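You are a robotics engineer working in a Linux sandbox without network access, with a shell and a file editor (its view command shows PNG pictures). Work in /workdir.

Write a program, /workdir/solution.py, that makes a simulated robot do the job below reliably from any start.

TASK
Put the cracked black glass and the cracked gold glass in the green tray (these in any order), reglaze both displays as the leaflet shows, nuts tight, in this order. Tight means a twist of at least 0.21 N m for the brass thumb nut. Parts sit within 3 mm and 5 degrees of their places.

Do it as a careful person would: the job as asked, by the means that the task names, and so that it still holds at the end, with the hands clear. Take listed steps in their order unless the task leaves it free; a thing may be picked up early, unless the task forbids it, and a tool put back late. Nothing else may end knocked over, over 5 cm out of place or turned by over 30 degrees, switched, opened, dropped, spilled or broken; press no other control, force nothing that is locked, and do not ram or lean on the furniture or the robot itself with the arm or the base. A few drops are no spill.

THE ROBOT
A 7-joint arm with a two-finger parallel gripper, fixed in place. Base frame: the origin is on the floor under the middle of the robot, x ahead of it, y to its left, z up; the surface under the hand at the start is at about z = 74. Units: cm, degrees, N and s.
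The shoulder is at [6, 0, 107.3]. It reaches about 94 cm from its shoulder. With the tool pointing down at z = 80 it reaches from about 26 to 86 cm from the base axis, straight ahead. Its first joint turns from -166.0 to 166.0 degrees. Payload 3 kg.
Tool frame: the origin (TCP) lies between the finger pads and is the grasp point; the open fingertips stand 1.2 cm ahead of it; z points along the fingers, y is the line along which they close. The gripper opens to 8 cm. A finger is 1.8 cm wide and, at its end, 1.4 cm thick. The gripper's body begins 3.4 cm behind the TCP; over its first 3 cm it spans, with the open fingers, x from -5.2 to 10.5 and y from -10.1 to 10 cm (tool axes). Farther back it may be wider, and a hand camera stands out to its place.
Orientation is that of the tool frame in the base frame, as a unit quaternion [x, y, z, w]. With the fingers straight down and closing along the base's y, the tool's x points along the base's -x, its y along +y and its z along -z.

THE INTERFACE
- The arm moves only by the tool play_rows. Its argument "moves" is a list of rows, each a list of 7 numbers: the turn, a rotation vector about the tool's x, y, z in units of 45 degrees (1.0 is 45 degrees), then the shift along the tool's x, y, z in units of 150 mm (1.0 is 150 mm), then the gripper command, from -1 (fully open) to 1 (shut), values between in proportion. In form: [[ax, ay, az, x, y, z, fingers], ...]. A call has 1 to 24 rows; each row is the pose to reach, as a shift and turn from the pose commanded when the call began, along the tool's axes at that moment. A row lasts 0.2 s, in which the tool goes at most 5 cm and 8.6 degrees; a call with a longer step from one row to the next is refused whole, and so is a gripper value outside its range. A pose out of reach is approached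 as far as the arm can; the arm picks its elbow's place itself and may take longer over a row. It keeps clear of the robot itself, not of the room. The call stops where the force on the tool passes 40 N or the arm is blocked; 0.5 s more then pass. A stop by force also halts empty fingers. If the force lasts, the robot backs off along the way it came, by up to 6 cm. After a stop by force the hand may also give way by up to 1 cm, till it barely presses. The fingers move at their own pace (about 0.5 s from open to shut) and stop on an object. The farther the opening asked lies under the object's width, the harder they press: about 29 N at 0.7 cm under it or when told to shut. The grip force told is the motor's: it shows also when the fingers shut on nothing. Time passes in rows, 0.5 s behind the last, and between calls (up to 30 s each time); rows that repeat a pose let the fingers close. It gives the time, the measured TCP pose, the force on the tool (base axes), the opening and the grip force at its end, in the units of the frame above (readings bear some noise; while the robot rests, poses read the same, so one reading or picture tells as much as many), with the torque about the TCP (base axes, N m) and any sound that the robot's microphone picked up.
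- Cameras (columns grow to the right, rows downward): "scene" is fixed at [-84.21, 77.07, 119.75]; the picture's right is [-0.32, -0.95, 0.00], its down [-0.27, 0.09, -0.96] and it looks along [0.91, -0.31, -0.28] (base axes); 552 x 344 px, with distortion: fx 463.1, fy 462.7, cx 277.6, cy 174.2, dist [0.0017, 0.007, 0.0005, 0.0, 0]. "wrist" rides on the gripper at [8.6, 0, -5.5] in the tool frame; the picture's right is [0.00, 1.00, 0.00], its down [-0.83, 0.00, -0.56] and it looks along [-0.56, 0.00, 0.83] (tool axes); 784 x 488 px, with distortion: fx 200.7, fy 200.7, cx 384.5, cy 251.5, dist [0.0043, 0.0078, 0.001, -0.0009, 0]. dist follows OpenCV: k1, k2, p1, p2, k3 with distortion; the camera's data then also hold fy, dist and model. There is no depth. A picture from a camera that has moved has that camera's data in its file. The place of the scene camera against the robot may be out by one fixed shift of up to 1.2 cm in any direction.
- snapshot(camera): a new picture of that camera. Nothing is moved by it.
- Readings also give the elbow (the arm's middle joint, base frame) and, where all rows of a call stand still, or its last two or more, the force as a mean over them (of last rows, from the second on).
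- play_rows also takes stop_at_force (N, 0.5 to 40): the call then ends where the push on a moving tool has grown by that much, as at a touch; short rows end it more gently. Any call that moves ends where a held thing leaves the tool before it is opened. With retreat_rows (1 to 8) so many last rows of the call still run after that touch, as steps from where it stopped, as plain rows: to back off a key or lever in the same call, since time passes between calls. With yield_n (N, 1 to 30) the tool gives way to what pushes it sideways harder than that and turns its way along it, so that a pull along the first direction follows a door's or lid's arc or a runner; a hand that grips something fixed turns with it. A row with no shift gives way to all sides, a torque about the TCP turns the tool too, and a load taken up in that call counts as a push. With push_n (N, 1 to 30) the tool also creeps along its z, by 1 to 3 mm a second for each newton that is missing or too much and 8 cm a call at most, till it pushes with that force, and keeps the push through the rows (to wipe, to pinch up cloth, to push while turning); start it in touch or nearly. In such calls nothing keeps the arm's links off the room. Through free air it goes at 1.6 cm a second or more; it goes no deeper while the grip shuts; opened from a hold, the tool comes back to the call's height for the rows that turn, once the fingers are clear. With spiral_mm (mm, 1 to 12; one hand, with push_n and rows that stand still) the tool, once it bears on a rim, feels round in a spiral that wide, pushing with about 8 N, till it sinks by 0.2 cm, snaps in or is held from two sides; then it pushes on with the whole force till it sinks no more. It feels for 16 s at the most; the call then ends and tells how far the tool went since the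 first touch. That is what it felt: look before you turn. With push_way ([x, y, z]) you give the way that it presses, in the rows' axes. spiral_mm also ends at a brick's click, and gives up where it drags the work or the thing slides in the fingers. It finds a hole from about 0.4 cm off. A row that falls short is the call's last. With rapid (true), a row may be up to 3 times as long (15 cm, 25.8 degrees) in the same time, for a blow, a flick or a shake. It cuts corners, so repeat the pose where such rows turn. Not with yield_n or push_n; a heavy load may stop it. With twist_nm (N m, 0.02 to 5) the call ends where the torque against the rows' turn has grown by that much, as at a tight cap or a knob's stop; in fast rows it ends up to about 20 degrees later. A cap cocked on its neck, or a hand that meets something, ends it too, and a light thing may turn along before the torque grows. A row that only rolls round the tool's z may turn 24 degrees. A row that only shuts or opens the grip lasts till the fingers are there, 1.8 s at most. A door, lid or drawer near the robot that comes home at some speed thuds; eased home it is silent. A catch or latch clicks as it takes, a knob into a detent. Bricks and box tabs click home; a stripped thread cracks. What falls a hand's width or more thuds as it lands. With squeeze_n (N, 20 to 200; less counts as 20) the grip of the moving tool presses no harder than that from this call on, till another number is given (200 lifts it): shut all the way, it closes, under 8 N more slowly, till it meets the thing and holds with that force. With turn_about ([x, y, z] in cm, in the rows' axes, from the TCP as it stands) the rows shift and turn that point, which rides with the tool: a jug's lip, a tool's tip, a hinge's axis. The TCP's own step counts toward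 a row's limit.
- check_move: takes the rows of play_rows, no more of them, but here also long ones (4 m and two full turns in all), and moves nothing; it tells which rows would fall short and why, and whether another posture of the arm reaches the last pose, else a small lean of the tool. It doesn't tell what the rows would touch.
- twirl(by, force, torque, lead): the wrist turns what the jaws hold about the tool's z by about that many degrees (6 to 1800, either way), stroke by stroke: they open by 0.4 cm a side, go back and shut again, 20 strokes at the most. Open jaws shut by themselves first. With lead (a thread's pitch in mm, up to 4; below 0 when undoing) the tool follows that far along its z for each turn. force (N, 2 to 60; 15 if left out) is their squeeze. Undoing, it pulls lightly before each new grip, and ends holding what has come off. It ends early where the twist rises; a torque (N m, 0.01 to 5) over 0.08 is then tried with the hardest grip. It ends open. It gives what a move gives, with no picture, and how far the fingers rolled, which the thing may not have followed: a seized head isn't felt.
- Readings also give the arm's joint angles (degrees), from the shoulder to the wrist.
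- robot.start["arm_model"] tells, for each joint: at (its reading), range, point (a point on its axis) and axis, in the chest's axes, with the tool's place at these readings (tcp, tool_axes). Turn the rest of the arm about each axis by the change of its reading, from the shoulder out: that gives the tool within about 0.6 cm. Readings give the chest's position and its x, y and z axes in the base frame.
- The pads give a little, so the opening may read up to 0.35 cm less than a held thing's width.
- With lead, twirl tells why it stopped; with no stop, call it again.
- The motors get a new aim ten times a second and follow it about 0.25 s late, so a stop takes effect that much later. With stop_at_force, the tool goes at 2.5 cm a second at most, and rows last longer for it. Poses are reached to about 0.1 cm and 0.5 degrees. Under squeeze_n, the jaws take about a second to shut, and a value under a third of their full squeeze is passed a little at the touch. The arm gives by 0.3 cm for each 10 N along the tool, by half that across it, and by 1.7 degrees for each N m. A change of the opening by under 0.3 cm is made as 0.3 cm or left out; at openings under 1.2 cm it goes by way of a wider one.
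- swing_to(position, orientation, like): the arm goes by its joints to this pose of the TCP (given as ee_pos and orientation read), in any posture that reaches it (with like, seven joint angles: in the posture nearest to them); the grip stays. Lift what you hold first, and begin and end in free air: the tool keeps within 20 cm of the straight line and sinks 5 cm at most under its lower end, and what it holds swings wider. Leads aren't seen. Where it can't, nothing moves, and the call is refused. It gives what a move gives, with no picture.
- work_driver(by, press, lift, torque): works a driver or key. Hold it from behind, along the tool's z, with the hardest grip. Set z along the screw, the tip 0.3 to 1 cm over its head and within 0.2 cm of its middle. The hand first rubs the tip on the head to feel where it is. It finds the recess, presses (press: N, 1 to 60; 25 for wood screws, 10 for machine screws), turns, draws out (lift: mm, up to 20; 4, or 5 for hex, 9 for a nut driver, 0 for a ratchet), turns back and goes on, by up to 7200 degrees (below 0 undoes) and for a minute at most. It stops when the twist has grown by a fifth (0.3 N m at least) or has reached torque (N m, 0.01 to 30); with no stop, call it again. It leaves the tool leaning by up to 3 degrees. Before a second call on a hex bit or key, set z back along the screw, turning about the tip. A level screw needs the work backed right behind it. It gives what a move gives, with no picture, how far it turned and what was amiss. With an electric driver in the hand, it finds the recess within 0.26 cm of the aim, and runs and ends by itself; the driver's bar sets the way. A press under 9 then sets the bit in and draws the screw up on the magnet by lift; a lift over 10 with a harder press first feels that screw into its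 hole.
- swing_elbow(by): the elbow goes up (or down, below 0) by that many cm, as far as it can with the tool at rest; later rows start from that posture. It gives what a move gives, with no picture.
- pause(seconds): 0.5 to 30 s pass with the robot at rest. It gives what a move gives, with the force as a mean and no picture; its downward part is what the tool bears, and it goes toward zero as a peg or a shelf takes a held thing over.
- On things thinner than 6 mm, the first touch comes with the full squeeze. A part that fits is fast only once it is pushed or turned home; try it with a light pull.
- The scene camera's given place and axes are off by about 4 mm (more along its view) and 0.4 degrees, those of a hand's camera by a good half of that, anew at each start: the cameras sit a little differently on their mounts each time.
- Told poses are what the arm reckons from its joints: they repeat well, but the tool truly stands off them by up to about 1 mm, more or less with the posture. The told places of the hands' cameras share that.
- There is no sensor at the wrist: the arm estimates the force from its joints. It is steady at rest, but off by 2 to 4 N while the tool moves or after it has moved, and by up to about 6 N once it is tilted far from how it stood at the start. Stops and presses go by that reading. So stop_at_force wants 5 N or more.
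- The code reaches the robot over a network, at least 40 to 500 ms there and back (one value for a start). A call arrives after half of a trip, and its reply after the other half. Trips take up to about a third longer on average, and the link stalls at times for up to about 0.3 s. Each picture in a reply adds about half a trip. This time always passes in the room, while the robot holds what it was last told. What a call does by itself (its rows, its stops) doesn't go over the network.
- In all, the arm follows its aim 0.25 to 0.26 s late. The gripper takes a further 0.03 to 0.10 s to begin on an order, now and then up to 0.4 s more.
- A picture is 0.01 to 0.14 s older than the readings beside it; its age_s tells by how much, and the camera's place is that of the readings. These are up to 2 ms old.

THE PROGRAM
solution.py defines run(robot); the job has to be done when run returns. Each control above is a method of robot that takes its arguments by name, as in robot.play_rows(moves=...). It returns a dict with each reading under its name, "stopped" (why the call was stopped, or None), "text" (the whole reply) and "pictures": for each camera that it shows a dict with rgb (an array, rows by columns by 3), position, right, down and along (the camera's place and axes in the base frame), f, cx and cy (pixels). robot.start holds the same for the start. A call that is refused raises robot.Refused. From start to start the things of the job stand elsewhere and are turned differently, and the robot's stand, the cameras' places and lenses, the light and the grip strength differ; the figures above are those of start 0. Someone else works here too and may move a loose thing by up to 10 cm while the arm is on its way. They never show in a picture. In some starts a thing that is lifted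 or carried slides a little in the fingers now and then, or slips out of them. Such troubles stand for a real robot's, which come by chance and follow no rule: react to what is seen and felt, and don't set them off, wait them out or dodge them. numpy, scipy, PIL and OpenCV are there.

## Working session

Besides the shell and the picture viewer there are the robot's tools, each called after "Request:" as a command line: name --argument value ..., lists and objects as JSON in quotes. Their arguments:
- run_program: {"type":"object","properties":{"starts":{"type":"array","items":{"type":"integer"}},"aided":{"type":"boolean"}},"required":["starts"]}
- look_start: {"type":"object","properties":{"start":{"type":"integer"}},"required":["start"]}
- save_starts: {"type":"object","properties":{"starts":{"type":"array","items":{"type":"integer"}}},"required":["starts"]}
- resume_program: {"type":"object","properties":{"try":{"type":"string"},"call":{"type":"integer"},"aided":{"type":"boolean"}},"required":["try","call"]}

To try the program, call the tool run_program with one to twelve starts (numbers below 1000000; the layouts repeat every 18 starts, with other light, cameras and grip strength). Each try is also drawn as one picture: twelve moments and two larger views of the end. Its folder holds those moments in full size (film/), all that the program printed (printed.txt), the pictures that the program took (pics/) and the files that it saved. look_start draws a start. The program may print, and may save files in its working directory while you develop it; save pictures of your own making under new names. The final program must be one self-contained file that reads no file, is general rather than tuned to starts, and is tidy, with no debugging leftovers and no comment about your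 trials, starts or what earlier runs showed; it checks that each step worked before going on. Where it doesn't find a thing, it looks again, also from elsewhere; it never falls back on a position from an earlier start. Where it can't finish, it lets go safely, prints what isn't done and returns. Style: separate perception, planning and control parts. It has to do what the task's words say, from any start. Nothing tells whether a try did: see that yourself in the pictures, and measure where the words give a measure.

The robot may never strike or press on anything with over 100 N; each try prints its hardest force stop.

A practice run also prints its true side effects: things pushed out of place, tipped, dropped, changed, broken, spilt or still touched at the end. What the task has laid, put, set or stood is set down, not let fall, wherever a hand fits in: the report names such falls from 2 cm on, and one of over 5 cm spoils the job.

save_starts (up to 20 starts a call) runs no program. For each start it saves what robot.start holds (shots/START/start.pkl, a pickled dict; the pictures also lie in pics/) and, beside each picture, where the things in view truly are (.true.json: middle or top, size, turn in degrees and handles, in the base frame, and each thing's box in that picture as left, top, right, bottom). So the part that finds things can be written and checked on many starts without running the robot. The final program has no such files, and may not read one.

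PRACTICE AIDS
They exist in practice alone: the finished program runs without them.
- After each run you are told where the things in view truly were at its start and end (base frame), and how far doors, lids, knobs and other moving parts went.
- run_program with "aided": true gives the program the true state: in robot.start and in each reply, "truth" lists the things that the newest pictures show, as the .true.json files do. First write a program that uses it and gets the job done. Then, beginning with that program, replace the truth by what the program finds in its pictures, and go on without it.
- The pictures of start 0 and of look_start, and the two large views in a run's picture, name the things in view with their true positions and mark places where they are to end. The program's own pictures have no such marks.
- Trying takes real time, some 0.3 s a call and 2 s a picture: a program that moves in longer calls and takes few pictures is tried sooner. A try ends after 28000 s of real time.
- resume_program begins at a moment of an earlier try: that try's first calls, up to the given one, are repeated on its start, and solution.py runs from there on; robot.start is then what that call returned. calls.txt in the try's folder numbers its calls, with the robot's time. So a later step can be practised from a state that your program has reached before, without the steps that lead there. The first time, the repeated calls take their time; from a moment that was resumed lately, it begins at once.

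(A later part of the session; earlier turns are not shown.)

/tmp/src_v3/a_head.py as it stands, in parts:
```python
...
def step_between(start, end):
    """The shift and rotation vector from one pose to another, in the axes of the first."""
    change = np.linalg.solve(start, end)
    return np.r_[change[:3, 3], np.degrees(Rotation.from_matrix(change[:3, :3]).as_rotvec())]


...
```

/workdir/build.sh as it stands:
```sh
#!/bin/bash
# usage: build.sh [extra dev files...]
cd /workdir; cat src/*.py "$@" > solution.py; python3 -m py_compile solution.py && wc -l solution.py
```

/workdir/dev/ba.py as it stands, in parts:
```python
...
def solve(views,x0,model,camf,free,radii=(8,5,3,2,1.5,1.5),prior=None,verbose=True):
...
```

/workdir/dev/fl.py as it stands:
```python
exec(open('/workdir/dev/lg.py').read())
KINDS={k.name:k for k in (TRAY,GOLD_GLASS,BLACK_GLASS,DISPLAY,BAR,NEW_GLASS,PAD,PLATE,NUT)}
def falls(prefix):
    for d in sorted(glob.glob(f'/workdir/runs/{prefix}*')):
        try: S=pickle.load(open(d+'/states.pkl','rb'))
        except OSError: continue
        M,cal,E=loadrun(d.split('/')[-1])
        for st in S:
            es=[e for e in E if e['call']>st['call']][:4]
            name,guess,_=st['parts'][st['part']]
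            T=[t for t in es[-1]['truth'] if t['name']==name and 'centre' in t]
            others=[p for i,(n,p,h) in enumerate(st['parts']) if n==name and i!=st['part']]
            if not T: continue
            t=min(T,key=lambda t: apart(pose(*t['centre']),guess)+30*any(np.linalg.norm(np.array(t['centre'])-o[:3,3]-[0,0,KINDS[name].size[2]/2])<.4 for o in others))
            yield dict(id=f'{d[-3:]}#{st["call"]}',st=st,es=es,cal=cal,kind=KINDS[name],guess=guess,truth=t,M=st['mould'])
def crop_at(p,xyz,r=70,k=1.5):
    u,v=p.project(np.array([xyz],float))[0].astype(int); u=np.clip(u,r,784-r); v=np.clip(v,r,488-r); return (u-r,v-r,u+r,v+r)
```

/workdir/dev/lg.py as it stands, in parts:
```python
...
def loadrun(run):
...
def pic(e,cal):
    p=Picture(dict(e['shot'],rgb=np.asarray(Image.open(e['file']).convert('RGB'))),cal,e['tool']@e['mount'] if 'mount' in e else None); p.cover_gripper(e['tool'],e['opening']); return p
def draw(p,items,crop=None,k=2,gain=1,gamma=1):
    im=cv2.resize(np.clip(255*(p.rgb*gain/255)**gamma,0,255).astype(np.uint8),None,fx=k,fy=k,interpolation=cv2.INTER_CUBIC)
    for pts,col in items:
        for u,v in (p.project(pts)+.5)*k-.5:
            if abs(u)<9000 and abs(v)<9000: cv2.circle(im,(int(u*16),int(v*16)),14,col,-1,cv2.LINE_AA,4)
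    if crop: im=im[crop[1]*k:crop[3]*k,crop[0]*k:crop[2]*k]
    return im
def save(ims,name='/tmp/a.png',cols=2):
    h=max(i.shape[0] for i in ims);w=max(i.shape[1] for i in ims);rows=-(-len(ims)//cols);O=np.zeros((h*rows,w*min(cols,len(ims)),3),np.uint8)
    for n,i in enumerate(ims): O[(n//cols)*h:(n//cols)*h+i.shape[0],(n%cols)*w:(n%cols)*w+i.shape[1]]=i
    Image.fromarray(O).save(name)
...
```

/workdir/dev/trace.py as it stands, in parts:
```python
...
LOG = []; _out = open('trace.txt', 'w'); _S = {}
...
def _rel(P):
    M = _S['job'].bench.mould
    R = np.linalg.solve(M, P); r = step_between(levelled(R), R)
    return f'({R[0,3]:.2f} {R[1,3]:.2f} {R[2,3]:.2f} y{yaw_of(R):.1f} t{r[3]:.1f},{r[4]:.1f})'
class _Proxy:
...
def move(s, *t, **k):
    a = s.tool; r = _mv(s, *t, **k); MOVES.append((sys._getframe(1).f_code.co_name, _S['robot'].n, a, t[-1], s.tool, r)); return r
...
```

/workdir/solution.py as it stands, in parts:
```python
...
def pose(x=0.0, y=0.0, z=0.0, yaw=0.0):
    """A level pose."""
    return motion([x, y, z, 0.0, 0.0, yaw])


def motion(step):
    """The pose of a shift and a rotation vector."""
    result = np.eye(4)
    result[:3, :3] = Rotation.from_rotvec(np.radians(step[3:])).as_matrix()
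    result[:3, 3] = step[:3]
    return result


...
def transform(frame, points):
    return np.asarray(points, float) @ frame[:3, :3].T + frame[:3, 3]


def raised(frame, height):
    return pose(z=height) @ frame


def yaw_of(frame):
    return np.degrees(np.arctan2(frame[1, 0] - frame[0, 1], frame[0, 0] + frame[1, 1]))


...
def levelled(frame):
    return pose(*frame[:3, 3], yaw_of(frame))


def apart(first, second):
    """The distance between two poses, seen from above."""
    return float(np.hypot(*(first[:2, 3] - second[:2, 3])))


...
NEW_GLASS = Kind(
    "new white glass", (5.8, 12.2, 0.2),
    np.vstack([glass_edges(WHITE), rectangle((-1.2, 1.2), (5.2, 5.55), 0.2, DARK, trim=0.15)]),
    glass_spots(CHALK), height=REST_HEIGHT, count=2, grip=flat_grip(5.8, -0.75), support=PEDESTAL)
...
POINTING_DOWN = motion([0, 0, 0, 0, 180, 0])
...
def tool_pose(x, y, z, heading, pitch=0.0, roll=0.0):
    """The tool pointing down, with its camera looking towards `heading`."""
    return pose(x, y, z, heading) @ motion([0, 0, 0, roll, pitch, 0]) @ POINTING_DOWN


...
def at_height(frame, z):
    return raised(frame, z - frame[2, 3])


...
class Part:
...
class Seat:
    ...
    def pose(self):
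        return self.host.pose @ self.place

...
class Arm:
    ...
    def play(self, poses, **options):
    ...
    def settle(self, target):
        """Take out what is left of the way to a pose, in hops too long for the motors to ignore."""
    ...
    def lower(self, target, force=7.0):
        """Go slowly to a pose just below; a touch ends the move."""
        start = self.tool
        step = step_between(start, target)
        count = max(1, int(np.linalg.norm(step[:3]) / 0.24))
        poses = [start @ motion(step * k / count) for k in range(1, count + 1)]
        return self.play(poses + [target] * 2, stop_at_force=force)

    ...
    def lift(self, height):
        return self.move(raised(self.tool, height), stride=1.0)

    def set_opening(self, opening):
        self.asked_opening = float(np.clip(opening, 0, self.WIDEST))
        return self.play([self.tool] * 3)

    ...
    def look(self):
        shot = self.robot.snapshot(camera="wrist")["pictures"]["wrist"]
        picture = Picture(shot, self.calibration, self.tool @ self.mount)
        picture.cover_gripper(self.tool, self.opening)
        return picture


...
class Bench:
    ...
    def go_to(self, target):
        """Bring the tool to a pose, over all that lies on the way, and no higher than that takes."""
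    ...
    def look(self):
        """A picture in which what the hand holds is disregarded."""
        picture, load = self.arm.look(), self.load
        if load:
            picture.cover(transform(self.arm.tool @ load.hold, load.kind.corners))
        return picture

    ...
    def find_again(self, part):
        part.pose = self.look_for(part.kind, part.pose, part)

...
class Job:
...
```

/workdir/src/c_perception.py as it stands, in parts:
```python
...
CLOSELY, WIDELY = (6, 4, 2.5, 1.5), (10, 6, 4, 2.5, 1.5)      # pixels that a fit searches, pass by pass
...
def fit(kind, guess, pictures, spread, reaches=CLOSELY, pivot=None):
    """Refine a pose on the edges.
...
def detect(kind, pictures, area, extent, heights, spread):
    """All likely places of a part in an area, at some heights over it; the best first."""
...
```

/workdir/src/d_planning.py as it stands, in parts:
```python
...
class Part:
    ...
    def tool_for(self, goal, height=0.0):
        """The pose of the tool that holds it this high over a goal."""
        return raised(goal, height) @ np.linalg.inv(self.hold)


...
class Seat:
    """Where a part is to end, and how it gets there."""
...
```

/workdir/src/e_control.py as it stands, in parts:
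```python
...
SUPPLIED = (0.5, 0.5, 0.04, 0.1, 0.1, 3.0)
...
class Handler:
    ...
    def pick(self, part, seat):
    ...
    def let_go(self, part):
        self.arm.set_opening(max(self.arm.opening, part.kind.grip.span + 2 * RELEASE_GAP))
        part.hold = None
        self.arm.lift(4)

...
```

View /tmp/a.png

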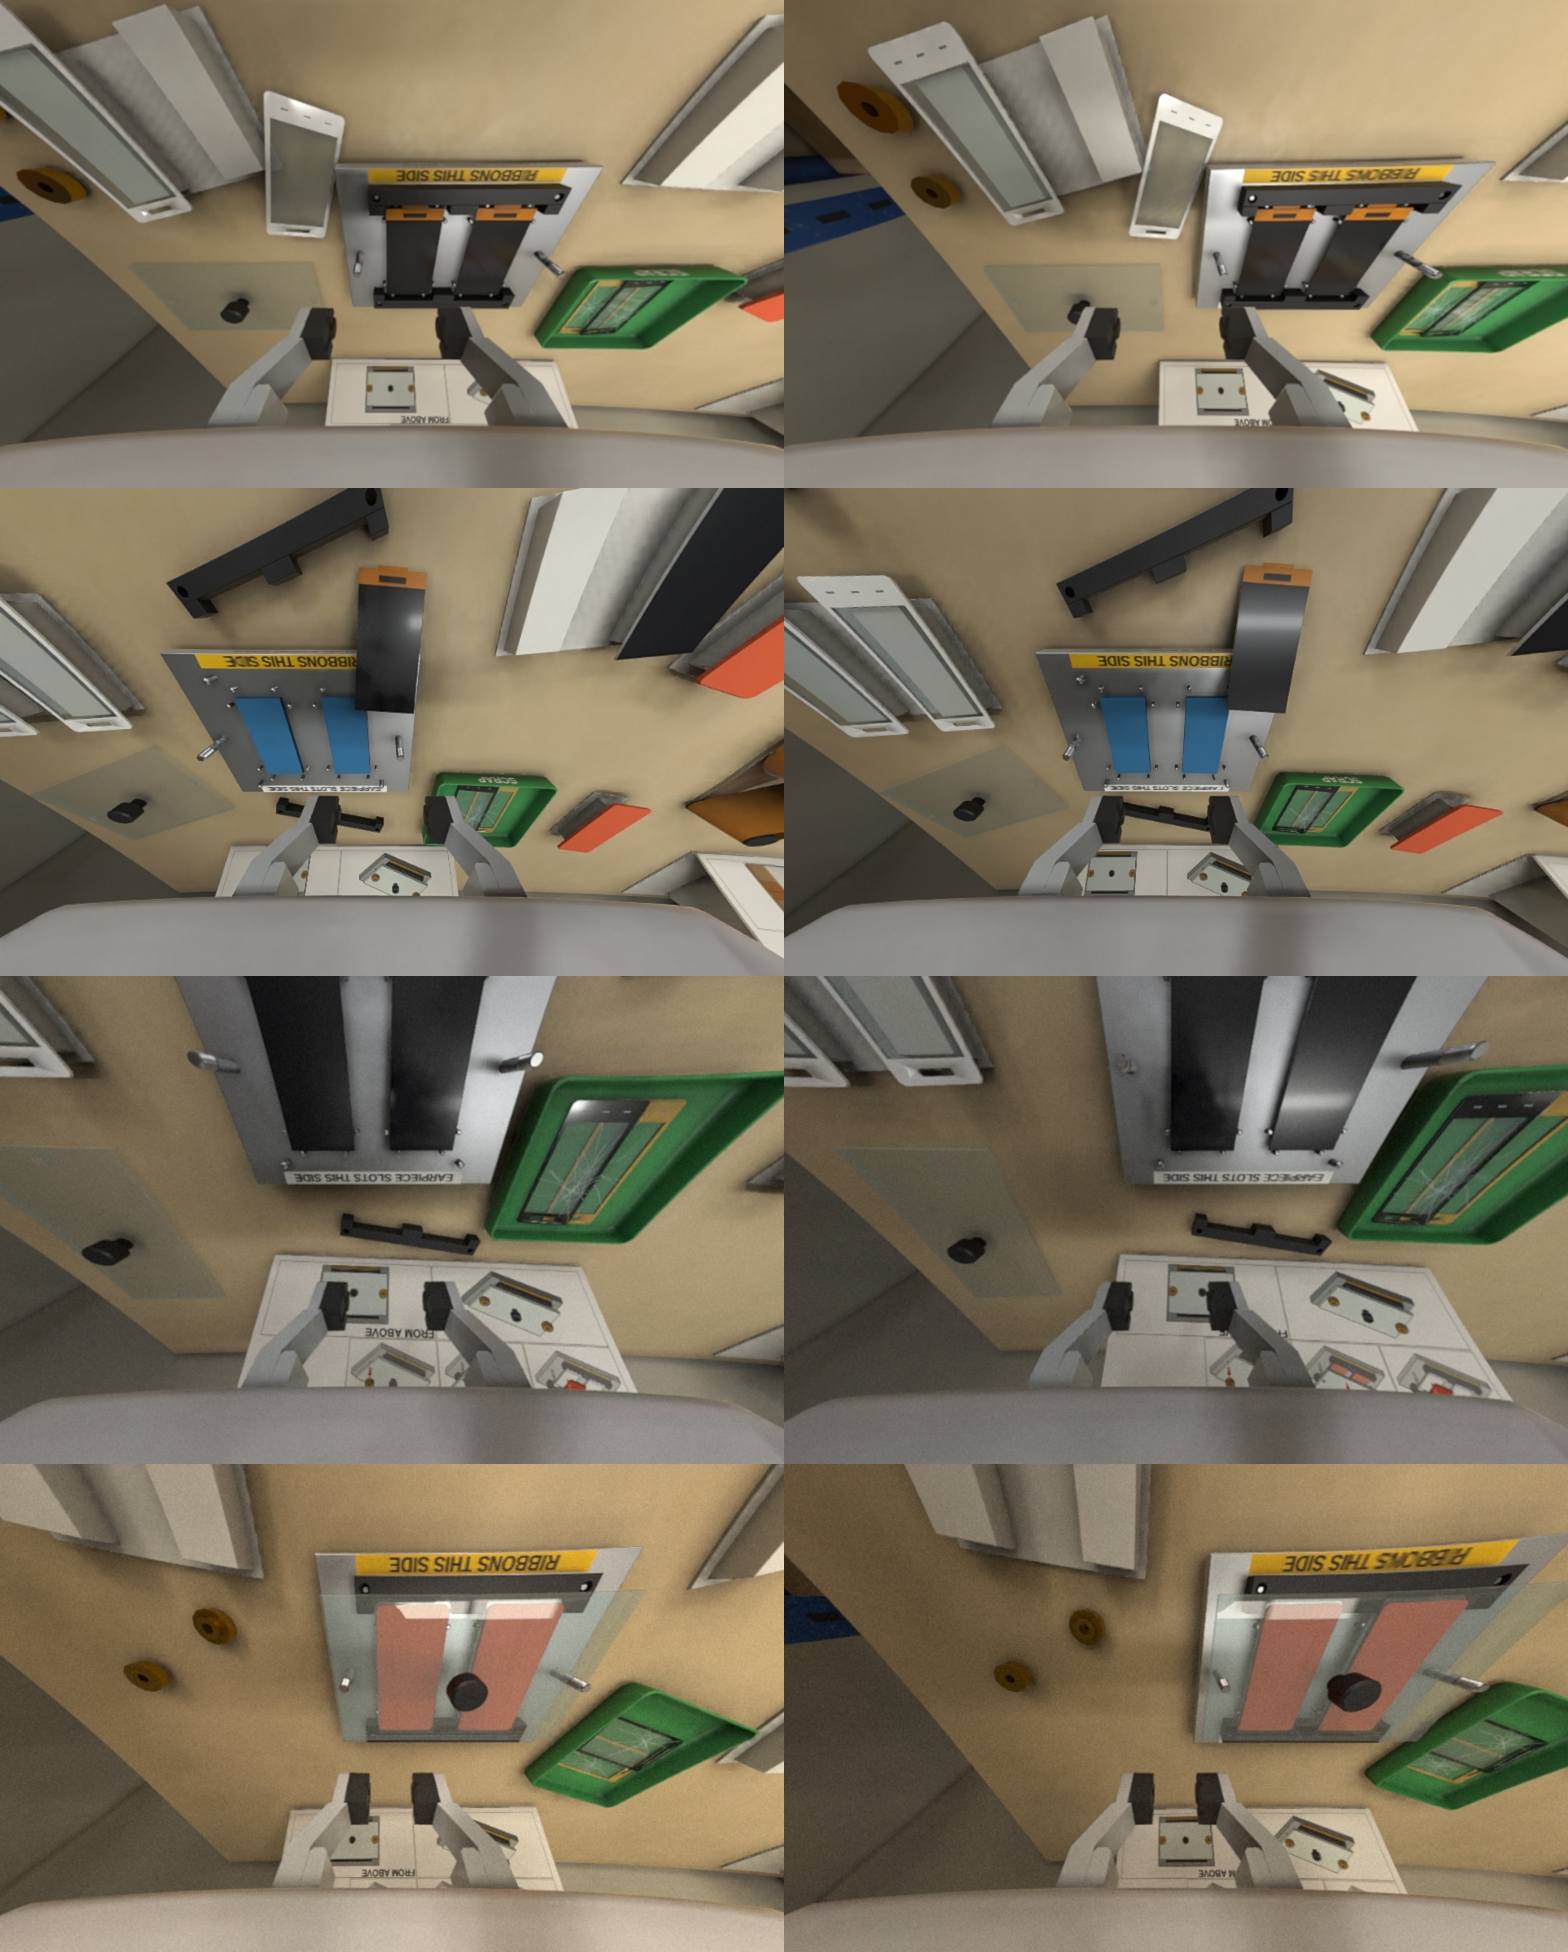

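```bash
cd /workdir && cat > dev/mk.py <<'E'
# usage: mk.py <run> <body file>  -> solution.py that resumes with the run's mould and calibration
import sys,base64,subprocess
exec(open('/workdir/dev/lg.py').read())
M,cal,E=loadrun(sys.argv[1])
blob=base64.b64encode(pickle.dumps(dict(M=M.tolist(),cal=cal.values.tolist(),mount=E[0]['mount'].tolist()))).decode()
open('/tmp/body.py','w').write(f'''

import base64
_B = pickle.loads(base64.b64decode("{blob}"))
def resumed(robot):
    _S['robot'] = robot = _Proxy(robot)
    st = robot.start; st.setdefault('arm_model', dict(point=[[5.97, 0, 0]])); st.setdefault('chest position', [0.03, 0, 107.3])
    if 'wrist' not in (st.get('pictures') or {{}}): st['pictures'] = robot.r.snapshot(camera='wrist')['pictures']
    job = Job(robot); arm = job.arm; arm.mount = np.array(_B['mount']); arm.calibration.values = np.array(_B['cal']); arm.asked_opening = arm.opening
    job.bench.fixture.pose = np.array(_B['M']); LOG.append((job.bench.mould, arm.calibration.values.copy()))
    return job
def tell(name, near=None):
    T = [t for t in LOG[-1]['truth'] if t['name'] == name and 'centre' in t]
    if near is not None: T = sorted(T, key=lambda t: apart(pose(*t['centre']), near))[:1]
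    for t in T: print('   TRUTH', _rel(pose(*t['centre'], t['yaw'])), 'tilt', t['tilt'])
def run(robot):
    try: body(resumed(robot))
    finally: pickle.dump(LOG, open('log.pkl', 'wb'))
'''+open(sys.argv[2]).read())
subprocess.run(['/workdir/build.sh','dev/trace.py','/tmp/body.py'])
E
cat > /tmp/e1.py <<'E'
def body(job):
    arm, b = job.arm, job.bench; M = b.mould
    P = M @ pose(14.86, -7.54, -1.06, -17.9) @ motion([0, 0, 0, .4, -20.9, 0]); part = Part(NEW_GLASS, P); b.parts.append(part)
    top = transform(P, (0, 0, .2)); arm.set_opening(2.0)
    T = tool_pose(*top[:2], top[2] + 1.2 + .35, yaw_of(P) + 0)
    b.go_to(raised(T, 1)); b.look(); tell(NEW_GLASS.name, P)
    print('lower', arm.lower(raised(T, -1), 5), _rel(arm.tool @ POINTING_DOWN), arm.reading['wrist_force'])
    t = arm.tool; d = M[:3, :3] @ np.array([3.0, 8.0, 0])
    print('drag', arm.play([pose(*d * k / 24) @ t for k in range(1, 25)], push_n=6), _rel(arm.tool @ POINTING_DOWN), arm.reading['wrist_force'], arm.reading['t'])
    print(arm.reading['text'][:500])
    arm.lift(4); pic = b.look(); tell(NEW_GLASS.name, P)
    b.find_again(part); print(_rel(part.pose)); P = at_height(levelled(part.pose), M[2, 3] - 2)
    for force in (5, 10):
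        arm.set_opening(7.0); T = P @ tool_pose(0, 0, 1.2, 90); b.go_to(raised(T, 2)); arm.settle(raised(T, .6))
        print('lower', arm.lower(raised(T, -.6), force), _rel(arm.tool @ POINTING_DOWN), arm.reading['wrist_force'])
        arm.set_opening(5.0); print('shut', arm.opening, _rel(arm.tool @ POINTING_DOWN), arm.reading['wrist_force'])
        print(arm.lift(1.5), arm.opening); b.look(); tell(NEW_GLASS.name, P)
        t = arm.tool; print(arm.move(pose(*M[:3, :3] @ [0, -3, 0]) @ t, t), arm.opening); b.look(); tell(NEW_GLASS.name, P)
        arm.lower(T, 5); arm.set_opening(7); arm.lift(3)
E
python3 dev/mk.py 031_start304 /tmp/e1.py
```

```text
1565 solution.py
```

Request:
resume_program --try "031_start304" --call 226 --aided true

```text
start 304: the program ran to its end; ended at 410 s after 43 calls; force stops 0; side effects: none; picture: runs/032_start304/film.png
truly, at the start (base frame, cm): cracked black glass middle [9.5, 57.2, 76.8], turned -50.0 degrees; scrap top [25.1, 69.7, 74.4], turned -43.0 degrees; cracked gold glass middle [15.4, 50.1, 76.8], turned -50.0 degrees; bare display middle [8.3, 56.2, 76.6], turned -50.0 degrees; new white glass middle [40.8, 21.0, 76.6], turned -31.0 degrees; orange press pad middle [-0.4, 61.9, 76.7], turned -36.0 degrees; black guide bar middle [49.5, 56.4, 74.7], turned 109.0 degrees; bare display middle [14.2, 49.1, 76.6], turned -50.0 degrees; new white glass middle [48.7, 16.3, 76.6], turned -31.0 degrees; orange press pad middle [9.3, 75.3, 76.7], turned -71.0 degrees; black guide bar middle [28.9, 32.3, 74.7], turned 140.0 degrees; clear press plate middle [61.4, 31.6, 75.7], turned -45.0 degrees; brass thumb nut middle [57.0, 13.2, 74.7], turned -40.0 degrees; brass thumb nut middle [52.6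, 9.0, 74.7], turned 116.0 degrees; bonding mould middle [35.6, 44.3, 76.8], turned -45.0 degrees; new glass rest middle [44.7, 18.6, 75.2], turned -31.0 degrees
truly, at the end (base frame, cm): cracked black glass middle [24.2, 70.8, 74.7], turned -43.0 degrees; scrap top [25.1, 69.7, 74.4], turned -43.0 degrees; cracked gold glass middle [26.3, 68.8, 74.5], turned -43.0 degrees; bare display middle [32.7, 47.2, 76.7], turned -45.0 degrees; new white glass middle [47.3, 31.5, 74.1], turned -59.0 degrees; orange press pad middle [-0.4, 61.9, 76.7], turned -36.0 degrees; black guide bar middle [40.1, 48.8, 76.7], turned -45.0 degrees; bare display middle [38.6, 41.3, 76.7], turned -45.0 degrees; new white glass middle [49.0, 15.9, 76.6], turned -32.0 degrees; orange press pad middle [9.3, 75.3, 76.7], turned -71.0 degrees; black guide bar middle [31.1, 39.7, 76.7], turned 135.0 degrees; clear press plate middle [62.9, 32.4, 75.7], turned -53.0 degrees; brass thumb nut middle [57.0, 13.2, 74.7], turned -40.0 degrees; brass thumb nut middle [52.6, 9.0, 74.7], turned 116.0 degrees; new glass rest middle [45.1, 18.3, 75.2], turned -32.0 degrees; bonding mould middle [35.6, 44.3, 76.8], turned -45.0 degrees
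   TRUTH (14.83 -7.52 -0.93 y-18.0 t0.0,0.0) tilt 21
lower None (14.87 -7.56 -0.29 y-17.8 t0.0,0.2) [1.0, 1.7, 1.1]
drag None (17.82 0.48 -0.58 y-17.8 t-0.1,0.1) [-2.0, 0.4, 4.9] 353.1
t: 353.1
ee_pos: [48.57, 32.04, 75.45]
orientation: [0.521, 0.854, 0.0, -0.001]
wrist_force: [-2.0, 0.4, 4.9]
ft_torque: [-0.03, -0.08, -0.06]
grip_width: 2.01
gripper_force: 0.1
joint angles: [44.1, 32.6, -5.9, 128.0, 9.8, 19.8, 92.7]
elbow: [23.8, 15.99, 129.51]
joints allow a turn about the tool's z of: [60.0, -350.0]
chest position: [-0.01, -0.0, 107.3]
chest axes: [[1.0, 0.0, 0.0001], [0.0, 1.0, 0.0001], [-0.0001, -0.0001, 1.0]]
   TRUTH (17.31 -0.80 -1.93 y-14.0 t0.0,0.0) tilt 0
(29.44 -10.66 0.45 y12.9 t0.0,0.2)
lower stopped in row 3: the force on the tool changed by as much as was asked; the commanded pose now lies on the row's line, as far along as the tool got (29.45 -10.62 -0.49 y103.0 t0.5,0.1) [-0.1, 1.5, 1.5]
shut 4.98 (29.42 -10.63 -0.47 y103.0 t-0.1,-0.1) [0.1, 1.9, 1.2]
None 4.95
   TRUTH (29.54 -10.63 1.57 y13.0 t0.0,0.0) tilt 0
None 4.95
   TRUTH (29.54 -10.63 1.57 y13.0 t0.0,0.0) tilt 0
lower stopped in row 3: the force on the tool changed by as much as was asked; the commanded pose now lies on the row's line, as far along as the tool got (29.49 -10.64 -0.45 y103.0 t-0.1,-0.1) [0.9, 1.8, 0.1]
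shut 4.95 (29.45 -10.65 -0.47 y103.0 t-0.1,-0.1) [0.7, 1.7, -0.2]
None 4.95
   TRUTH (29.54 -10.63 1.67 y13.0 t0.0,0.0) tilt 0
None 4.95
   TRUTH (29.54 -10.63 1.67 y13.0 t0.0,0.0) tilt 0
```

```bash
cd /workdir && python3 - <<'E'
s=open('/tmp/e1.py').read()
s=s.replace("[3.0, 8.0, 0]","[3.5, 6.5, 0]")
s=s.replace("b.find_again(part); print(_rel(part.pose)); P = at_height(levelled(part.pose), M[2, 3] - 2)",
"s = detect(NEW_GLASS, [pic], b.surface @ pose(17.5, -2), (4, 4), (0,), SUPPLIED)[0]; P = s.pose; print(_rel(P), s.merit); P = at_height(levelled(P), M[2, 3] - 2)")
s=s.replace("for force in (5, 10):","for force, press, off in ((5, 0, 0), (10, 0, 0), (5, 0, 2), (5, 5, 0), (5, 0, -3.5)):")
s=s.replace("tool_pose(0, 0, 1.2, 90)","tool_pose(0, off, 1.2, 90)")
s=s.replace("        arm.set_opening(5.0);","        if press: arm.play([arm.tool] * 5, push_n=press)\n        arm.set_opening(5.0);")
s=s.replace("print('lower', arm.lower(raised(T, -.6), force),","print('lower', bool(arm.lower(raised(T, -.6), force)),").replace("    print(arm.reading['text'][:500])\n","")
s=s.replace("arm.lower(T, 5); arm.set_opening(7); arm.lift(3)","arm.lower(T, 5); arm.set_opening(7); arm.lift(3); P = at_height(levelled(fit(NEW_GLASS, P, [b.look()], SUPPLIED, WIDELY).pose), M[2, 3] - 2)")
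open('/tmp/e1.py','w').write(s)
E
python3 dev/mk.py 031_start304 /tmp/e1.py
```

```text
1565 solution.py
```

Request:
resume_program --try "031_start304" --call 226 --aided true

```text
start 304: the program ran to its end; ended at 468 s after 90 calls; force stops 1, the hardest at 46 N; side effects: none; picture: runs/033_start304/film.png
truly, at the start (base frame, cm): cracked black glass middle [9.5, 57.2, 76.8], turned -50.0 degrees; scrap top [25.1, 69.7, 74.4], turned -43.0 degrees; cracked gold glass middle [15.4, 50.1, 76.8], turned -50.0 degrees; bare display middle [8.3, 56.2, 76.6], turned -50.0 degrees; new white glass middle [40.8, 21.0, 76.6], turned -31.0 degrees; orange press pad middle [-0.4, 61.9, 76.7], turned -36.0 degrees; black guide bar middle [49.5, 56.4, 74.7], turned 109.0 degrees; bare display middle [14.2, 49.1, 76.6], turned -50.0 degrees; new white glass middle [48.7, 16.3, 76.6], turned -31.0 degrees; orange press pad middle [9.3, 75.3, 76.7], turned -71.0 degrees; black guide bar middle [28.9, 32.3, 74.7], turned 140.0 degrees; clear press plate middle [61.4, 31.6, 75.7], turned -45.0 degrees; brass thumb nut middle [57.0, 13.2, 74.7], turned -40.0 degrees; brass thumb nut middle [52.6, 9.0, 74.7], turned 116.0 degrees; bonding mould middle [35.6, 44.3, 76.8], turned -45.0 degrees; new glass rest middle [44.7, 18.6, 75.2], turned -31.0 degrees
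truly, at the end (base frame, cm): cracked black glass middle [24.2, 70.8, 74.7], turned -43.0 degrees; scrap top [25.1, 69.7, 74.4], turned -43.0 degrees; cracked gold glass middle [26.3, 68.8, 74.5], turned -43.0 degrees; bare display middle [32.7, 47.2, 76.7], turned -45.0 degrees; new white glass middle [47.4, 30.7, 74.1], turned -63.0 degrees; orange press pad middle [-0.4, 61.9, 76.7], turned -36.0 degrees; black guide bar middle [40.1, 48.8, 76.7], turned -45.0 degrees; bare display middle [38.6, 41.3, 76.7], turned -45.0 degrees; new white glass middle [50.2, 13.9, 76.6], turned -33.0 degrees; orange press pad middle [9.3, 75.3, 76.7], turned -71.0 degrees; black guide bar middle [31.1, 39.7, 76.7], turned 135.0 degrees; clear press plate middle [62.6, 32.6, 75.7], turned -52.0 degrees; brass thumb nut middle [57.0, 13.2, 74.7], turned -40.0 degrees; brass thumb nut middle [52.6, 9.0, 74.7], turned 116.0 degrees; new glass rest middle [46.4, 16.3, 75.2], turned -33.0 degrees; bonding mould middle [35.6, 44.3, 76.8], turned -45.0 degrees
   TRUTH (14.83 -7.52 -0.93 y-18.0 t0.0,0.0) tilt 21
lower None (14.76 -7.55 -0.34 y-17.7 t0.3,-0.2) [1.0, 1.7, 0.9]
drag None (18.26 -1.12 -0.43 y-17.9 t0.0,-0.3) [-3.4, 1.4, 5.4] 353.1
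   TRUTH (18.37 -1.30 -1.73 y-17.0 t0.0,0.0) tilt 1
(18.39 -1.32 -1.90 y-16.4 t-0.0,-0.0) 0.7485397171345313
lower True (18.47 -1.20 0.05 y73.8 t1.6,-0.3) [0.0, 1.3, 0.7]
shut 4.95 (18.40 -1.17 0.09 y73.8 t1.1,-0.2) [-0.8, 1.7, 0.4]
None 4.95
   TRUTH (18.37 -1.30 -1.73 y-17.0 t0.0,0.0) tilt 1
None 4.95
   TRUTH (18.37 -1.30 -1.73 y-17.0 t0.0,0.0) tilt 1
lower True (18.45 -0.98 -0.02 y73.4 t2.1,-0.6) [0.4, 0.9, -0.4]
shut 4.95 (18.36 -0.92 -0.02 y73.4 t1.9,-0.7) [0.0, 1.1, -0.6]
None 4.95
   TRUTH (18.37 -1.30 -1.73 y-17.0 t0.0,0.0) tilt 1
None 4.95
   TRUTH (18.37 -1.30 -1.73 y-17.0 t0.0,0.0) tilt 1
lower True (18.96 0.74 -0.78 y72.5 t0.0,-0.4) [-1.1, 2.7, 1.1]
shut 5.7 (18.93 0.75 -0.77 y72.7 t-0.1,0.1) [-1.6, 2.0, 0.8]
None 5.7
   TRUTH (18.30 -1.23 -0.33 y-17.0 t0.0,0.0) tilt 2
None 5.7
   TRUTH (18.37 -1.30 -0.23 y-17.0 t0.0,0.0) tilt 2
lower True (18.33 -1.26 0.19 y73.5 t0.3,-0.2) [-0.9, 0.5, 0.5]
shut 5.01 (18.31 -1.25 0.14 y73.5 t0.7,-0.2) [-1.4, 1.6, 4.7]
None 5.01
   TRUTH (18.37 -1.30 -1.73 y-17.0 t0.0,0.0) tilt 3
None 5.01
   TRUTH (18.37 -1.30 -1.73 y-17.0 t0.0,0.0) tilt 3
lower True (17.36 -4.59 -0.53 y73.0 t-0.4,-0.3) [-0.1, 2.8, 2.5]
shut 4.98 (17.37 -4.58 -0.52 y73.0 t-0.1,0.1) [1.2, 2.0, 0.8]
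None 4.98
   TRUTH (18.01 -1.23 -1.93 y-18.0 t0.0,0.0) tilt 0
None 4.98
   TRUTH (18.01 -1.23 -1.93 y-18.0 t0.0,0.0) tilt 0
```

```bash
cd /workdir && cat > /tmp/v.py <<'E'
exec(open('/workdir/dev/lg.py').read())
M,cal,E=loadrun('033_start304')
save([draw(pic(e,cal),[],None,1) for e in (E[0],E[1],E[4],E[-1])],cols=2)
E
python3 /tmp/v.py
```

```text
(no output)
```

View /tmp/a.png

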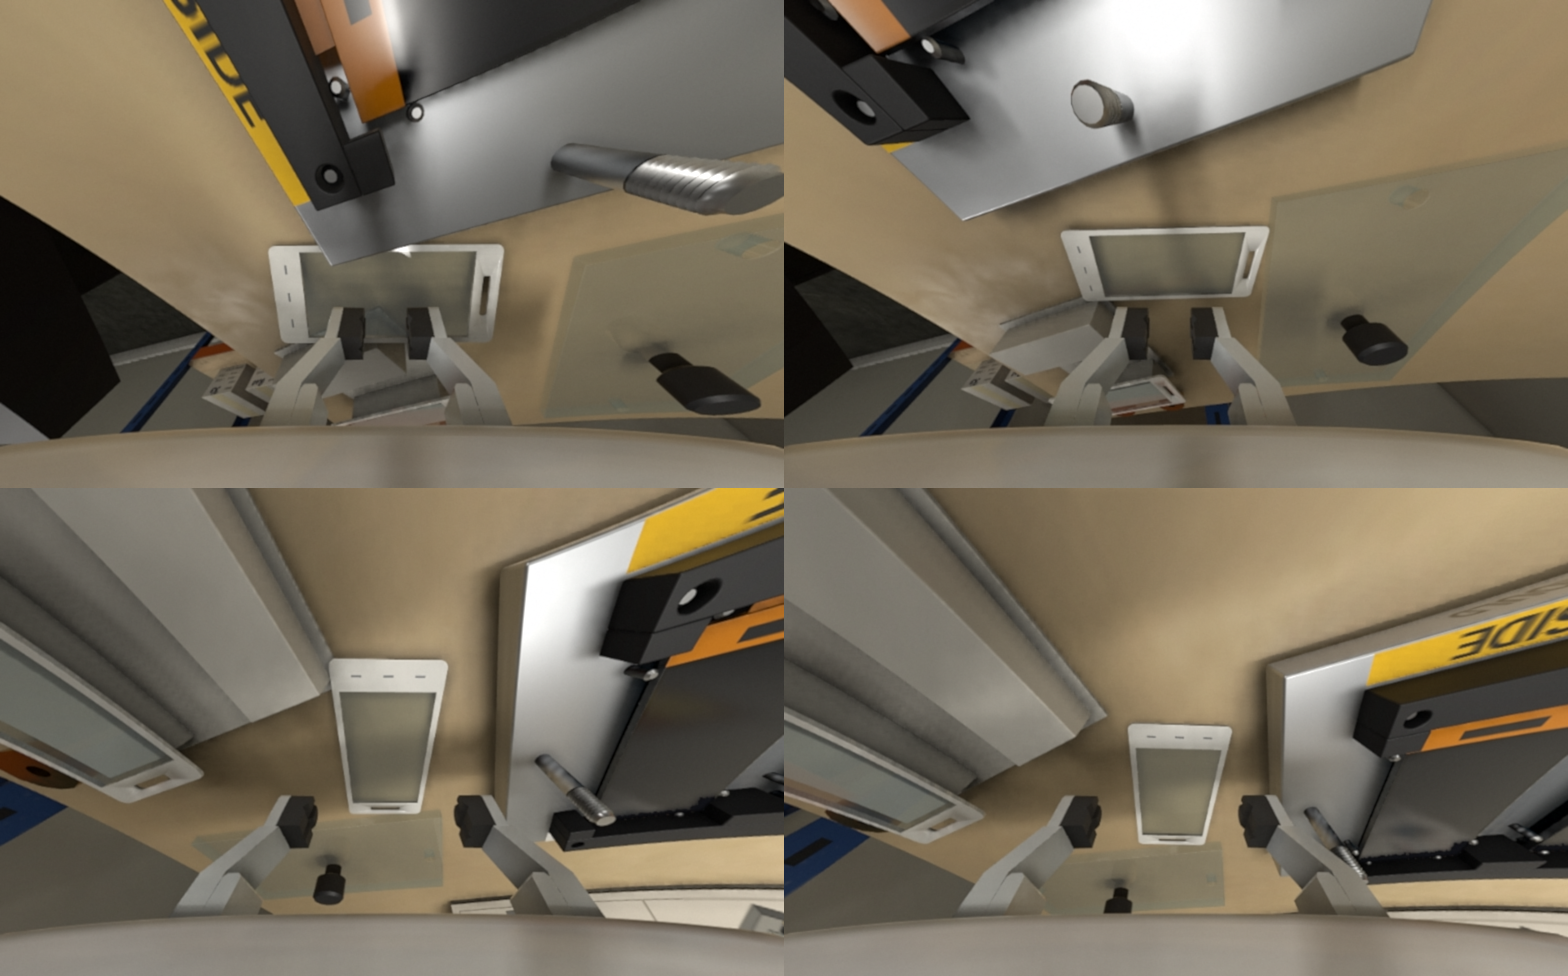

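```bash
cd /workdir && cat > /tmp/e2.py <<'E'
def body(job):
    arm, b, h = job.arm, job.bench, job.handler; M = b.mould
    part = Part(NEW_GLASS, M @ pose(29.44, -10.66, 0.45, 12.9)); b.parts.append(part)
    seat = Seat(b.fixture, pose(-3, -16.5, -1.2, -90), 0.3)
    print(h.pick(part, seat)); b.go_to(part.tool_for(seat.pose, 1)); arm.lower(part.tool_for(seat.pose)); h.let_go(part); P = seat.pose
    for force, press, off, lean, deep in ((5, 0, 0, 0, .6), (10, 0, 0, 0, .6), (10, 0, 2, 0, .1), (5, 5, 0, 0, .6), (10, 0, -3.5, 0, .3), (10, 0, 0, 12, .3), (10, 0, 0, -10, .3), (10, 0, 0, 0, 0)):
        P = at_height(levelled(fit(NEW_GLASS, at_height(P, M[2, 3] - 2), [b.look()], SUPPLIED, WIDELY).pose), M[2, 3] - 2)
        arm.set_opening(7.0); T = P @ tool_pose(0, off, 0.9 * abs(np.sin(np.radians(lean))), 90, lean) @ pose(z=-1.2); arm.move(raised(T, 2), stride=1); arm.settle(raised(T, .6))
        r = arm.lower(raised(T, -deep), force); z1 = step_between(T, arm.tool)
        if press: arm.play([arm.tool] * 5, push_n=press)
        arm.set_opening(5.0); print(force, press, off, lean, deep, 'stop', bool(r), z1, 'shut', arm.opening, step_between(T, arm.tool)[2].round(2), arm.reading['wrist_force'])
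        arm.lift(2.5); t = arm.tool
        print('  ', arm.move(pose(*M[:3, :3] @ [-7, 0, 0]) @ t, t, stride=3), arm.opening); b.look(); tell(NEW_GLASS.name, P)
        arm.lower(T, 5); arm.set_opening(7); arm.lift(3)
E
python3 dev/mk.py 031_start304 /tmp/e2.py
```

```text
1560 solution.py
```

Request:
resume_program --try "031_start304" --call 226 --aided true

```text
start 304: the program ran to its end; ended at 573 s after 140 calls; force stops 2, the hardest at 40 N; side effects: none; picture: runs/034_start304/film.png
truly, at the start (base frame, cm): cracked black glass middle [9.5, 57.2, 76.8], turned -50.0 degrees; scrap top [25.1, 69.7, 74.4], turned -43.0 degrees; cracked gold glass middle [15.4, 50.1, 76.8], turned -50.0 degrees; bare display middle [8.3, 56.2, 76.6], turned -50.0 degrees; new white glass middle [40.8, 21.0, 76.6], turned -31.0 degrees; orange press pad middle [-0.4, 61.9, 76.7], turned -36.0 degrees; black guide bar middle [49.5, 56.4, 74.7], turned 109.0 degrees; bare display middle [14.2, 49.1, 76.6], turned -50.0 degrees; new white glass middle [48.7, 16.3, 76.6], turned -31.0 degrees; orange press pad middle [9.3, 75.3, 76.7], turned -71.0 degrees; black guide bar middle [28.9, 32.3, 74.7], turned 140.0 degrees; clear press plate middle [61.4, 31.6, 75.7], turned -45.0 degrees; brass thumb nut middle [57.0, 13.2, 74.7], turned -40.0 degrees; brass thumb nut middle [52.6, 9.0, 74.7], turned 116.0 degrees; bonding mould middle [35.6, 44.3, 76.8], turned -45.0 degrees; new glass rest middle [44.7, 18.6, 75.2], turned -31.0 degrees
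truly, at the end (base frame, cm): cracked black glass middle [24.2, 70.8, 74.7], turned -43.0 degrees; scrap top [25.1, 69.7, 74.4], turned -43.0 degrees; cracked gold glass middle [26.3, 68.8, 74.5], turned -43.0 degrees; bare display middle [32.7, 47.2, 76.7], turned -45.0 degrees; new white glass middle [40.8, 28.5, 75.1], turned -63.0 degrees; orange press pad middle [-0.4, 61.9, 76.7], turned -36.0 degrees; black guide bar middle [40.1, 48.8, 76.7], turned -45.0 degrees; bare display middle [38.6, 41.3, 76.7], turned -45.0 degrees; new white glass middle [22.0, 34.8, 74.1], turned -136.0 degrees; orange press pad middle [9.3, 75.3, 76.7], turned -71.0 degrees; black guide bar middle [31.1, 39.7, 76.7], turned 135.0 degrees; clear press plate middle [61.4, 31.6, 75.7], turned -45.0 degrees; brass thumb nut middle [52.6, 9.0, 74.7], turned 116.0 degrees; bonding mould middle [35.6, 44.3, 76.8], turned -45.0 degrees; display rest middle [11.2, 52.6, 75.2], turned -50.0 degrees; new glass rest middle [44.7, 18.6, 75.2], turned -31.0 degrees
True
5 0 0 0 0.6 stop True [ 0.06 -0.   -0.06  0.    0.    0.03] shut 5.7 -0.02 [0.4, 2.6, 0.7]
   None 5.01
   TRUTH (-3.06 -16.49 -1.93 y-90.0 t0.0,-0.0) tilt 0
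10 0 0 0 0.6 stop True [-0.02 -0.09 -0.03  0.    0.    0.04] shut 5.7 -0.04 [-0.6, 1.4, 0.4]
   None 5.7
   TRUTH (-3.06 -16.49 0.57 y-89.0 t0.0,-0.0) tilt 0
10 0 2 0 0.1 stop False [-0.04 -0.04 -0.01 -0.06  0.15 -0.09] shut 5.7 -0.01 [-1.1, 1.1, 3.6]
   None 5.7
   TRUTH (-3.06 -16.49 0.57 y-90.0 t0.0,-0.0) tilt 0
5 5 0 0 0.6 stop True [ 0.02 -0.04 -0.02 -0.04 -0.11  0.23] shut 5.7 -0.02 [-0.5, 1.9, 6.5]
   None 5.7
   TRUTH (-3.06 -16.49 0.37 y-90.0 t0.0,-0.0) tilt 0
10 0 -3.5 0 0.3 stop True [-0.03  0.02 -0.05 -0.18 -0.42 -0.16] shut 5.7 -0.03 [-0.3, 1.3, -0.2]
   None 5.7
   TRUTH (-2.99 -16.42 0.57 y-90.0 t0.0,-0.0) tilt 0
10 0 0 12 0.3 stop True [-0.04 -0.04 -0.01 -0.06 -0.02  0.1 ] shut 5.7 -0.02 [-0.2, 1.4, -0.1]
   None 5.7
   TRUTH (-2.85 -16.42 0.57 y-91.0 t0.0,-0.0) tilt 0
10 0 0 -10 0.3 stop True [ 0.08  0.06 -0.04  0.02  0.03  0.01] shut 5.7 -0.03 [0.9, 1.2, 1.1]
   None 5.7
   TRUTH (-3.06 -16.35 0.57 y-91.0 t0.0,-0.0) tilt 0
10 0 0 0 0 stop True [-0.01 -0.01 -0.04 -0.27  0.24  0.19] shut 5.7 -0.04 [0.0, 0.7, 0.7]
   None 5.7
   TRUTH (-2.92 -16.35 0.57 y-91.0 t0.0,-0.0) tilt 0
```

```bash
cd /workdir && grep STOP runs/034_start304/trace.txt | cut -c1-150; grep STOP runs/033_start304/trace.txt | cut -c1-150; cat > /tmp/v.py <<'E'
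exec(open('/workdir/dev/fl.py').read())
for f in falls('030'):
    t=f['truth']; R=np.linalg.solve(f['M'],pose(*t['centre'],t['yaw']))
    print(f['id'],f['kind'].name.split()[-2][:3]+f['kind'].name.split()[-1][:3],f'{R[0,3]:.0f},{R[1,3]:.0f},{R[2,3]+2:.1f} t{t["tilt"]}',end=' | ')
E
python3 /tmp/v.py
```

```text
  #27 STOP lower<_lower<body: in row 4: the force on the tool passed its limit at 40 N (the  F=[0.2, 2.3, 0.9] w=6.99
  #29 STOP lift<body<run: in row 7: the held thing left the tool; the commanded pose is  F=[2.1, 0.3, -1.0] w=5.01
  #32 STOP lower<_lower<body: in row 11: the force on the tool changed by as much as was ask F=[0.5, 1.0, 1.7] w=5.01
  #42 STOP lower<_lower<body: in row 4: the force on the tool changed by as much as was aske F=[-0.4, 1.1, 0.9] w=7.02
  #72 STOP lower<_lower<body: in row 4: the force on the tool changed by as much as was aske F=[-0.4, 2.0, 1.0] w=6.99
  #88 STOP lower<_lower<body: in row 4: the force on the tool passed its limit at 40 N (the  F=[-0.4, 1.2, -0.1] w=6.99
  #93 STOP lower<_lower<body: in row 12: the force on the tool changed by as much as was ask F=[-0.1, 0.8, 1.8] w=5.7
  #103 STOP lower<_lower<body: in row 4: the force on the tool changed by as much as was aske F=[-0.1, 1.3, 0.0] w=6.99
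  #108 STOP lower<_lower<body: in row 12: the force on the tool changed by as much as was ask F=[0.5, 1.1, 2.0] w=5.7
  #118 STOP lower<_lower<body: in row 5: the force on the tool changed by as much as was aske F=[0.9, 1.3, 1.1] w=6.99
  #133 STOP lower<_lower<body: in row 4: the force on the tool changed by as much as was aske F=[-0.2, 0.7, 1.5] w=6.99
  #138 STOP lower<_lower<body: in row 12: the force on the tool changed by as much as was ask F=[0.2, 0.4, 0.0] w=5.7
  #16 STOP lower<_lower<body: in row 2: the force on the tool changed by as much as was aske F=[0.0, 1.3, 0.7] w=6.96
  #22 STOP lower<_lower<body: in row 7: the force on the tool changed by as much as was aske F=[0.8, 2.1, 0.7] w=4.95
  #32 STOP lower<_lower<body: in row 4: the force on the tool changed by as much as was aske F=[0.4, 0.9, -0.4] w=6.96
  #38 STOP lower<_lower<body: in row 8: the force on the tool changed by as much as was aske F=[0.8, 1.2, 0.6] w=4.95
  #49 STOP lower<_lower<body: in row 4: the force on the tool changed by as much as was aske F=[-1.1, 2.7, 1.1] w=6.96
  #55 STOP lower<_lower<body: in row 7: the force on the tool changed by as much as was aske F=[-0.3, 2.2, 0.8] w=5.7
  #62 STOP settle<body<run: in row 4: the force on the tool passed its limit at 46 N (the  F=[0.0, 0.8, 0.3] w=6.99
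  #63 STOP lower<_lower<body: in row 2: the force on the tool changed by as much as was aske F=[-0.9, 0.5, 0.5] w=6.99
  #70 STOP lower<_lower<body: in row 8: the force on the tool changed by as much as was aske F=[0.4, -0.1, 2.2] w=5.01
  #81 STOP lower<_lower<body: in row 3: the force on the tool changed by as much as was aske F=[-0.1, 2.8, 2.5] w=6.99
  #87 STOP lower<_lower<body: in row 8: the force on the tool changed by as much as was aske F=[-0.5, 0.0, 2.8] w=4.98
200#45 golgla -23,10,1.6 t10 | 201#47 golgla -24,15,0.5 t0 | 201#113 bardis -30,-14,2.6 t0 | 201#184 guibar -0,-6,2.7 t0 | 201#238 guibar 0,6,2.7 t0 | 201#291 whigla 21,-7,2.6 t0 | 201#354 whigla 14,-3,1.1 t21 | 201#395 prepad -29,-8,3.1 t0 | 201#459 prepad -41,17,2.7 t0 | 201#522 prepla 28,12,1.7 t0 | 201#584 thunut 16,-19,0.7 t180 | 202#47 golgla -22,8,0.5 t0 | 203#45 golgla -23,-0,2.5 t18 | 203#153 blagla -26,3,0.7 t2 | 203#203 bardis 4,0,2.8 t0 | 203#255 bardis -14,-2,1.4 t20 | 203#289 guibar 0,-6,2.8 t0 | 203#391 guibar 4,20,0.8 t180 | 203#754 whigla 6,-0,3.4 t3 | 203#808 whigla 14,-5,1.3 t21 | 203#841 prepad -12,-2,4.1 t47 | 203#871 prepad -12,-3,3.6 t36 | 203#912 prepla 30,13,1.8 t0 | 203#1265 thunut 17,-4,1.1 t21 | 203#1421 thunut 17,-4,1.1 t17 | 204#45 golgla -18,-3,1.9 t18 | 204#98 blagla -24,8,0.5 t2 | 204#148 bardis 4,0,2.6 t0 | 204#200 bardis -21,-8,0.3 t0 | 204#227 guibar -1,-15,0.6 t0 | 204#282 guibar 4,14,1.9 t8 | 204#336 whigla 18,-9,1.3 t26 | 204#363 whigla -2,-1,3.5 t0 | 204#417 prepad -21,-5,1.5 t19 | 204#445 prepad -41,14,2.6 t0 | 204#508 prepla 1,15,2.7 t9 | 205#47 golgla -21,15,0.5 t0 | 206#45 golgla -20,-3,2.8 t3 | 206#98 blagla -26,8,0.7 t4 | 206#312 bardis 4,-0,2.7 t0 | 206#365 bardis -4,-0,2.7 t0 | 206#427 guibar 3,-17,0.7 t0 | 206#482 guibar -2,12,2.2 t10 | 206#533 whigla 4,-0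,2.9 t0 | 206#585 whigla 28,-7,2.6 t0 | 206#649 prepad -39,14,2.7 t0 | 206#706 prepad -34,-9,0.4 t2 | 206#733 prepla 27,15,1.7 t0 | 206#790 thunut 14,-9,0.7 t0 | 206#847 thunut 36,-4,0.7 t0 | 207#45 golgla -22,8,1.7 t12 | 207#99 blagla -26,-3,1.7 t15 | 207#160 bardis -11,-7,2.0 t0 | 207#214 bardis -7,-4,3.0 t4 | 207#268 guibar -0,-14,1.9 t8 | 207#321 guibar -1,15,0.6 t0 | 207#375 whigla 19,-9,2.5 t0 | 207#445 whigla -4,-0,3.5 t0 | 207#612 prepla 6,2,6.9 t8 | 207#660 thunut 38,-7,0.6 t180 | 208#45 golgla -22,-4,2.7 t1 | 208#99 blagla -25,8,0.7 t4 | 208#147 bardis -11,-8,2.1 t0 | 208#201 bardis -4,0,2.8 t1 | 208#250 guibar -3,-12,0.7 t0 | 208#278 guibar 1,14,2.0 t9 | 208#332 whigla 5,-0,3.3 t3 | 208#390 whigla 23,-8,1.5 t23 | 208#423 prepad -12,2,4.7 t22 | 208#468 thunut 32,-10,0.7 t180 | 208#573 thunut 10,0,2.7 t180 | 209#45 golgla -16,-0,2.7 t0 | 209#95 blagla -22,3,2.7 t2 | 209#151 bardis -13,-2,2.4 t7 | 209#201 guibar 0,-6,2.6 t0 | 209#261 guibar -0,6,2.6 t0 | 209#314 whigla 14,-7,2.3 t5 | 209#407 whigla 27,-10,2.5 t0 | 209#462 prepad -25,6,2.8 t2 | 209#517 prepad -39,-13,2.6 t0 | 209#571 prepla -1,17,1.6 t0 | 
```

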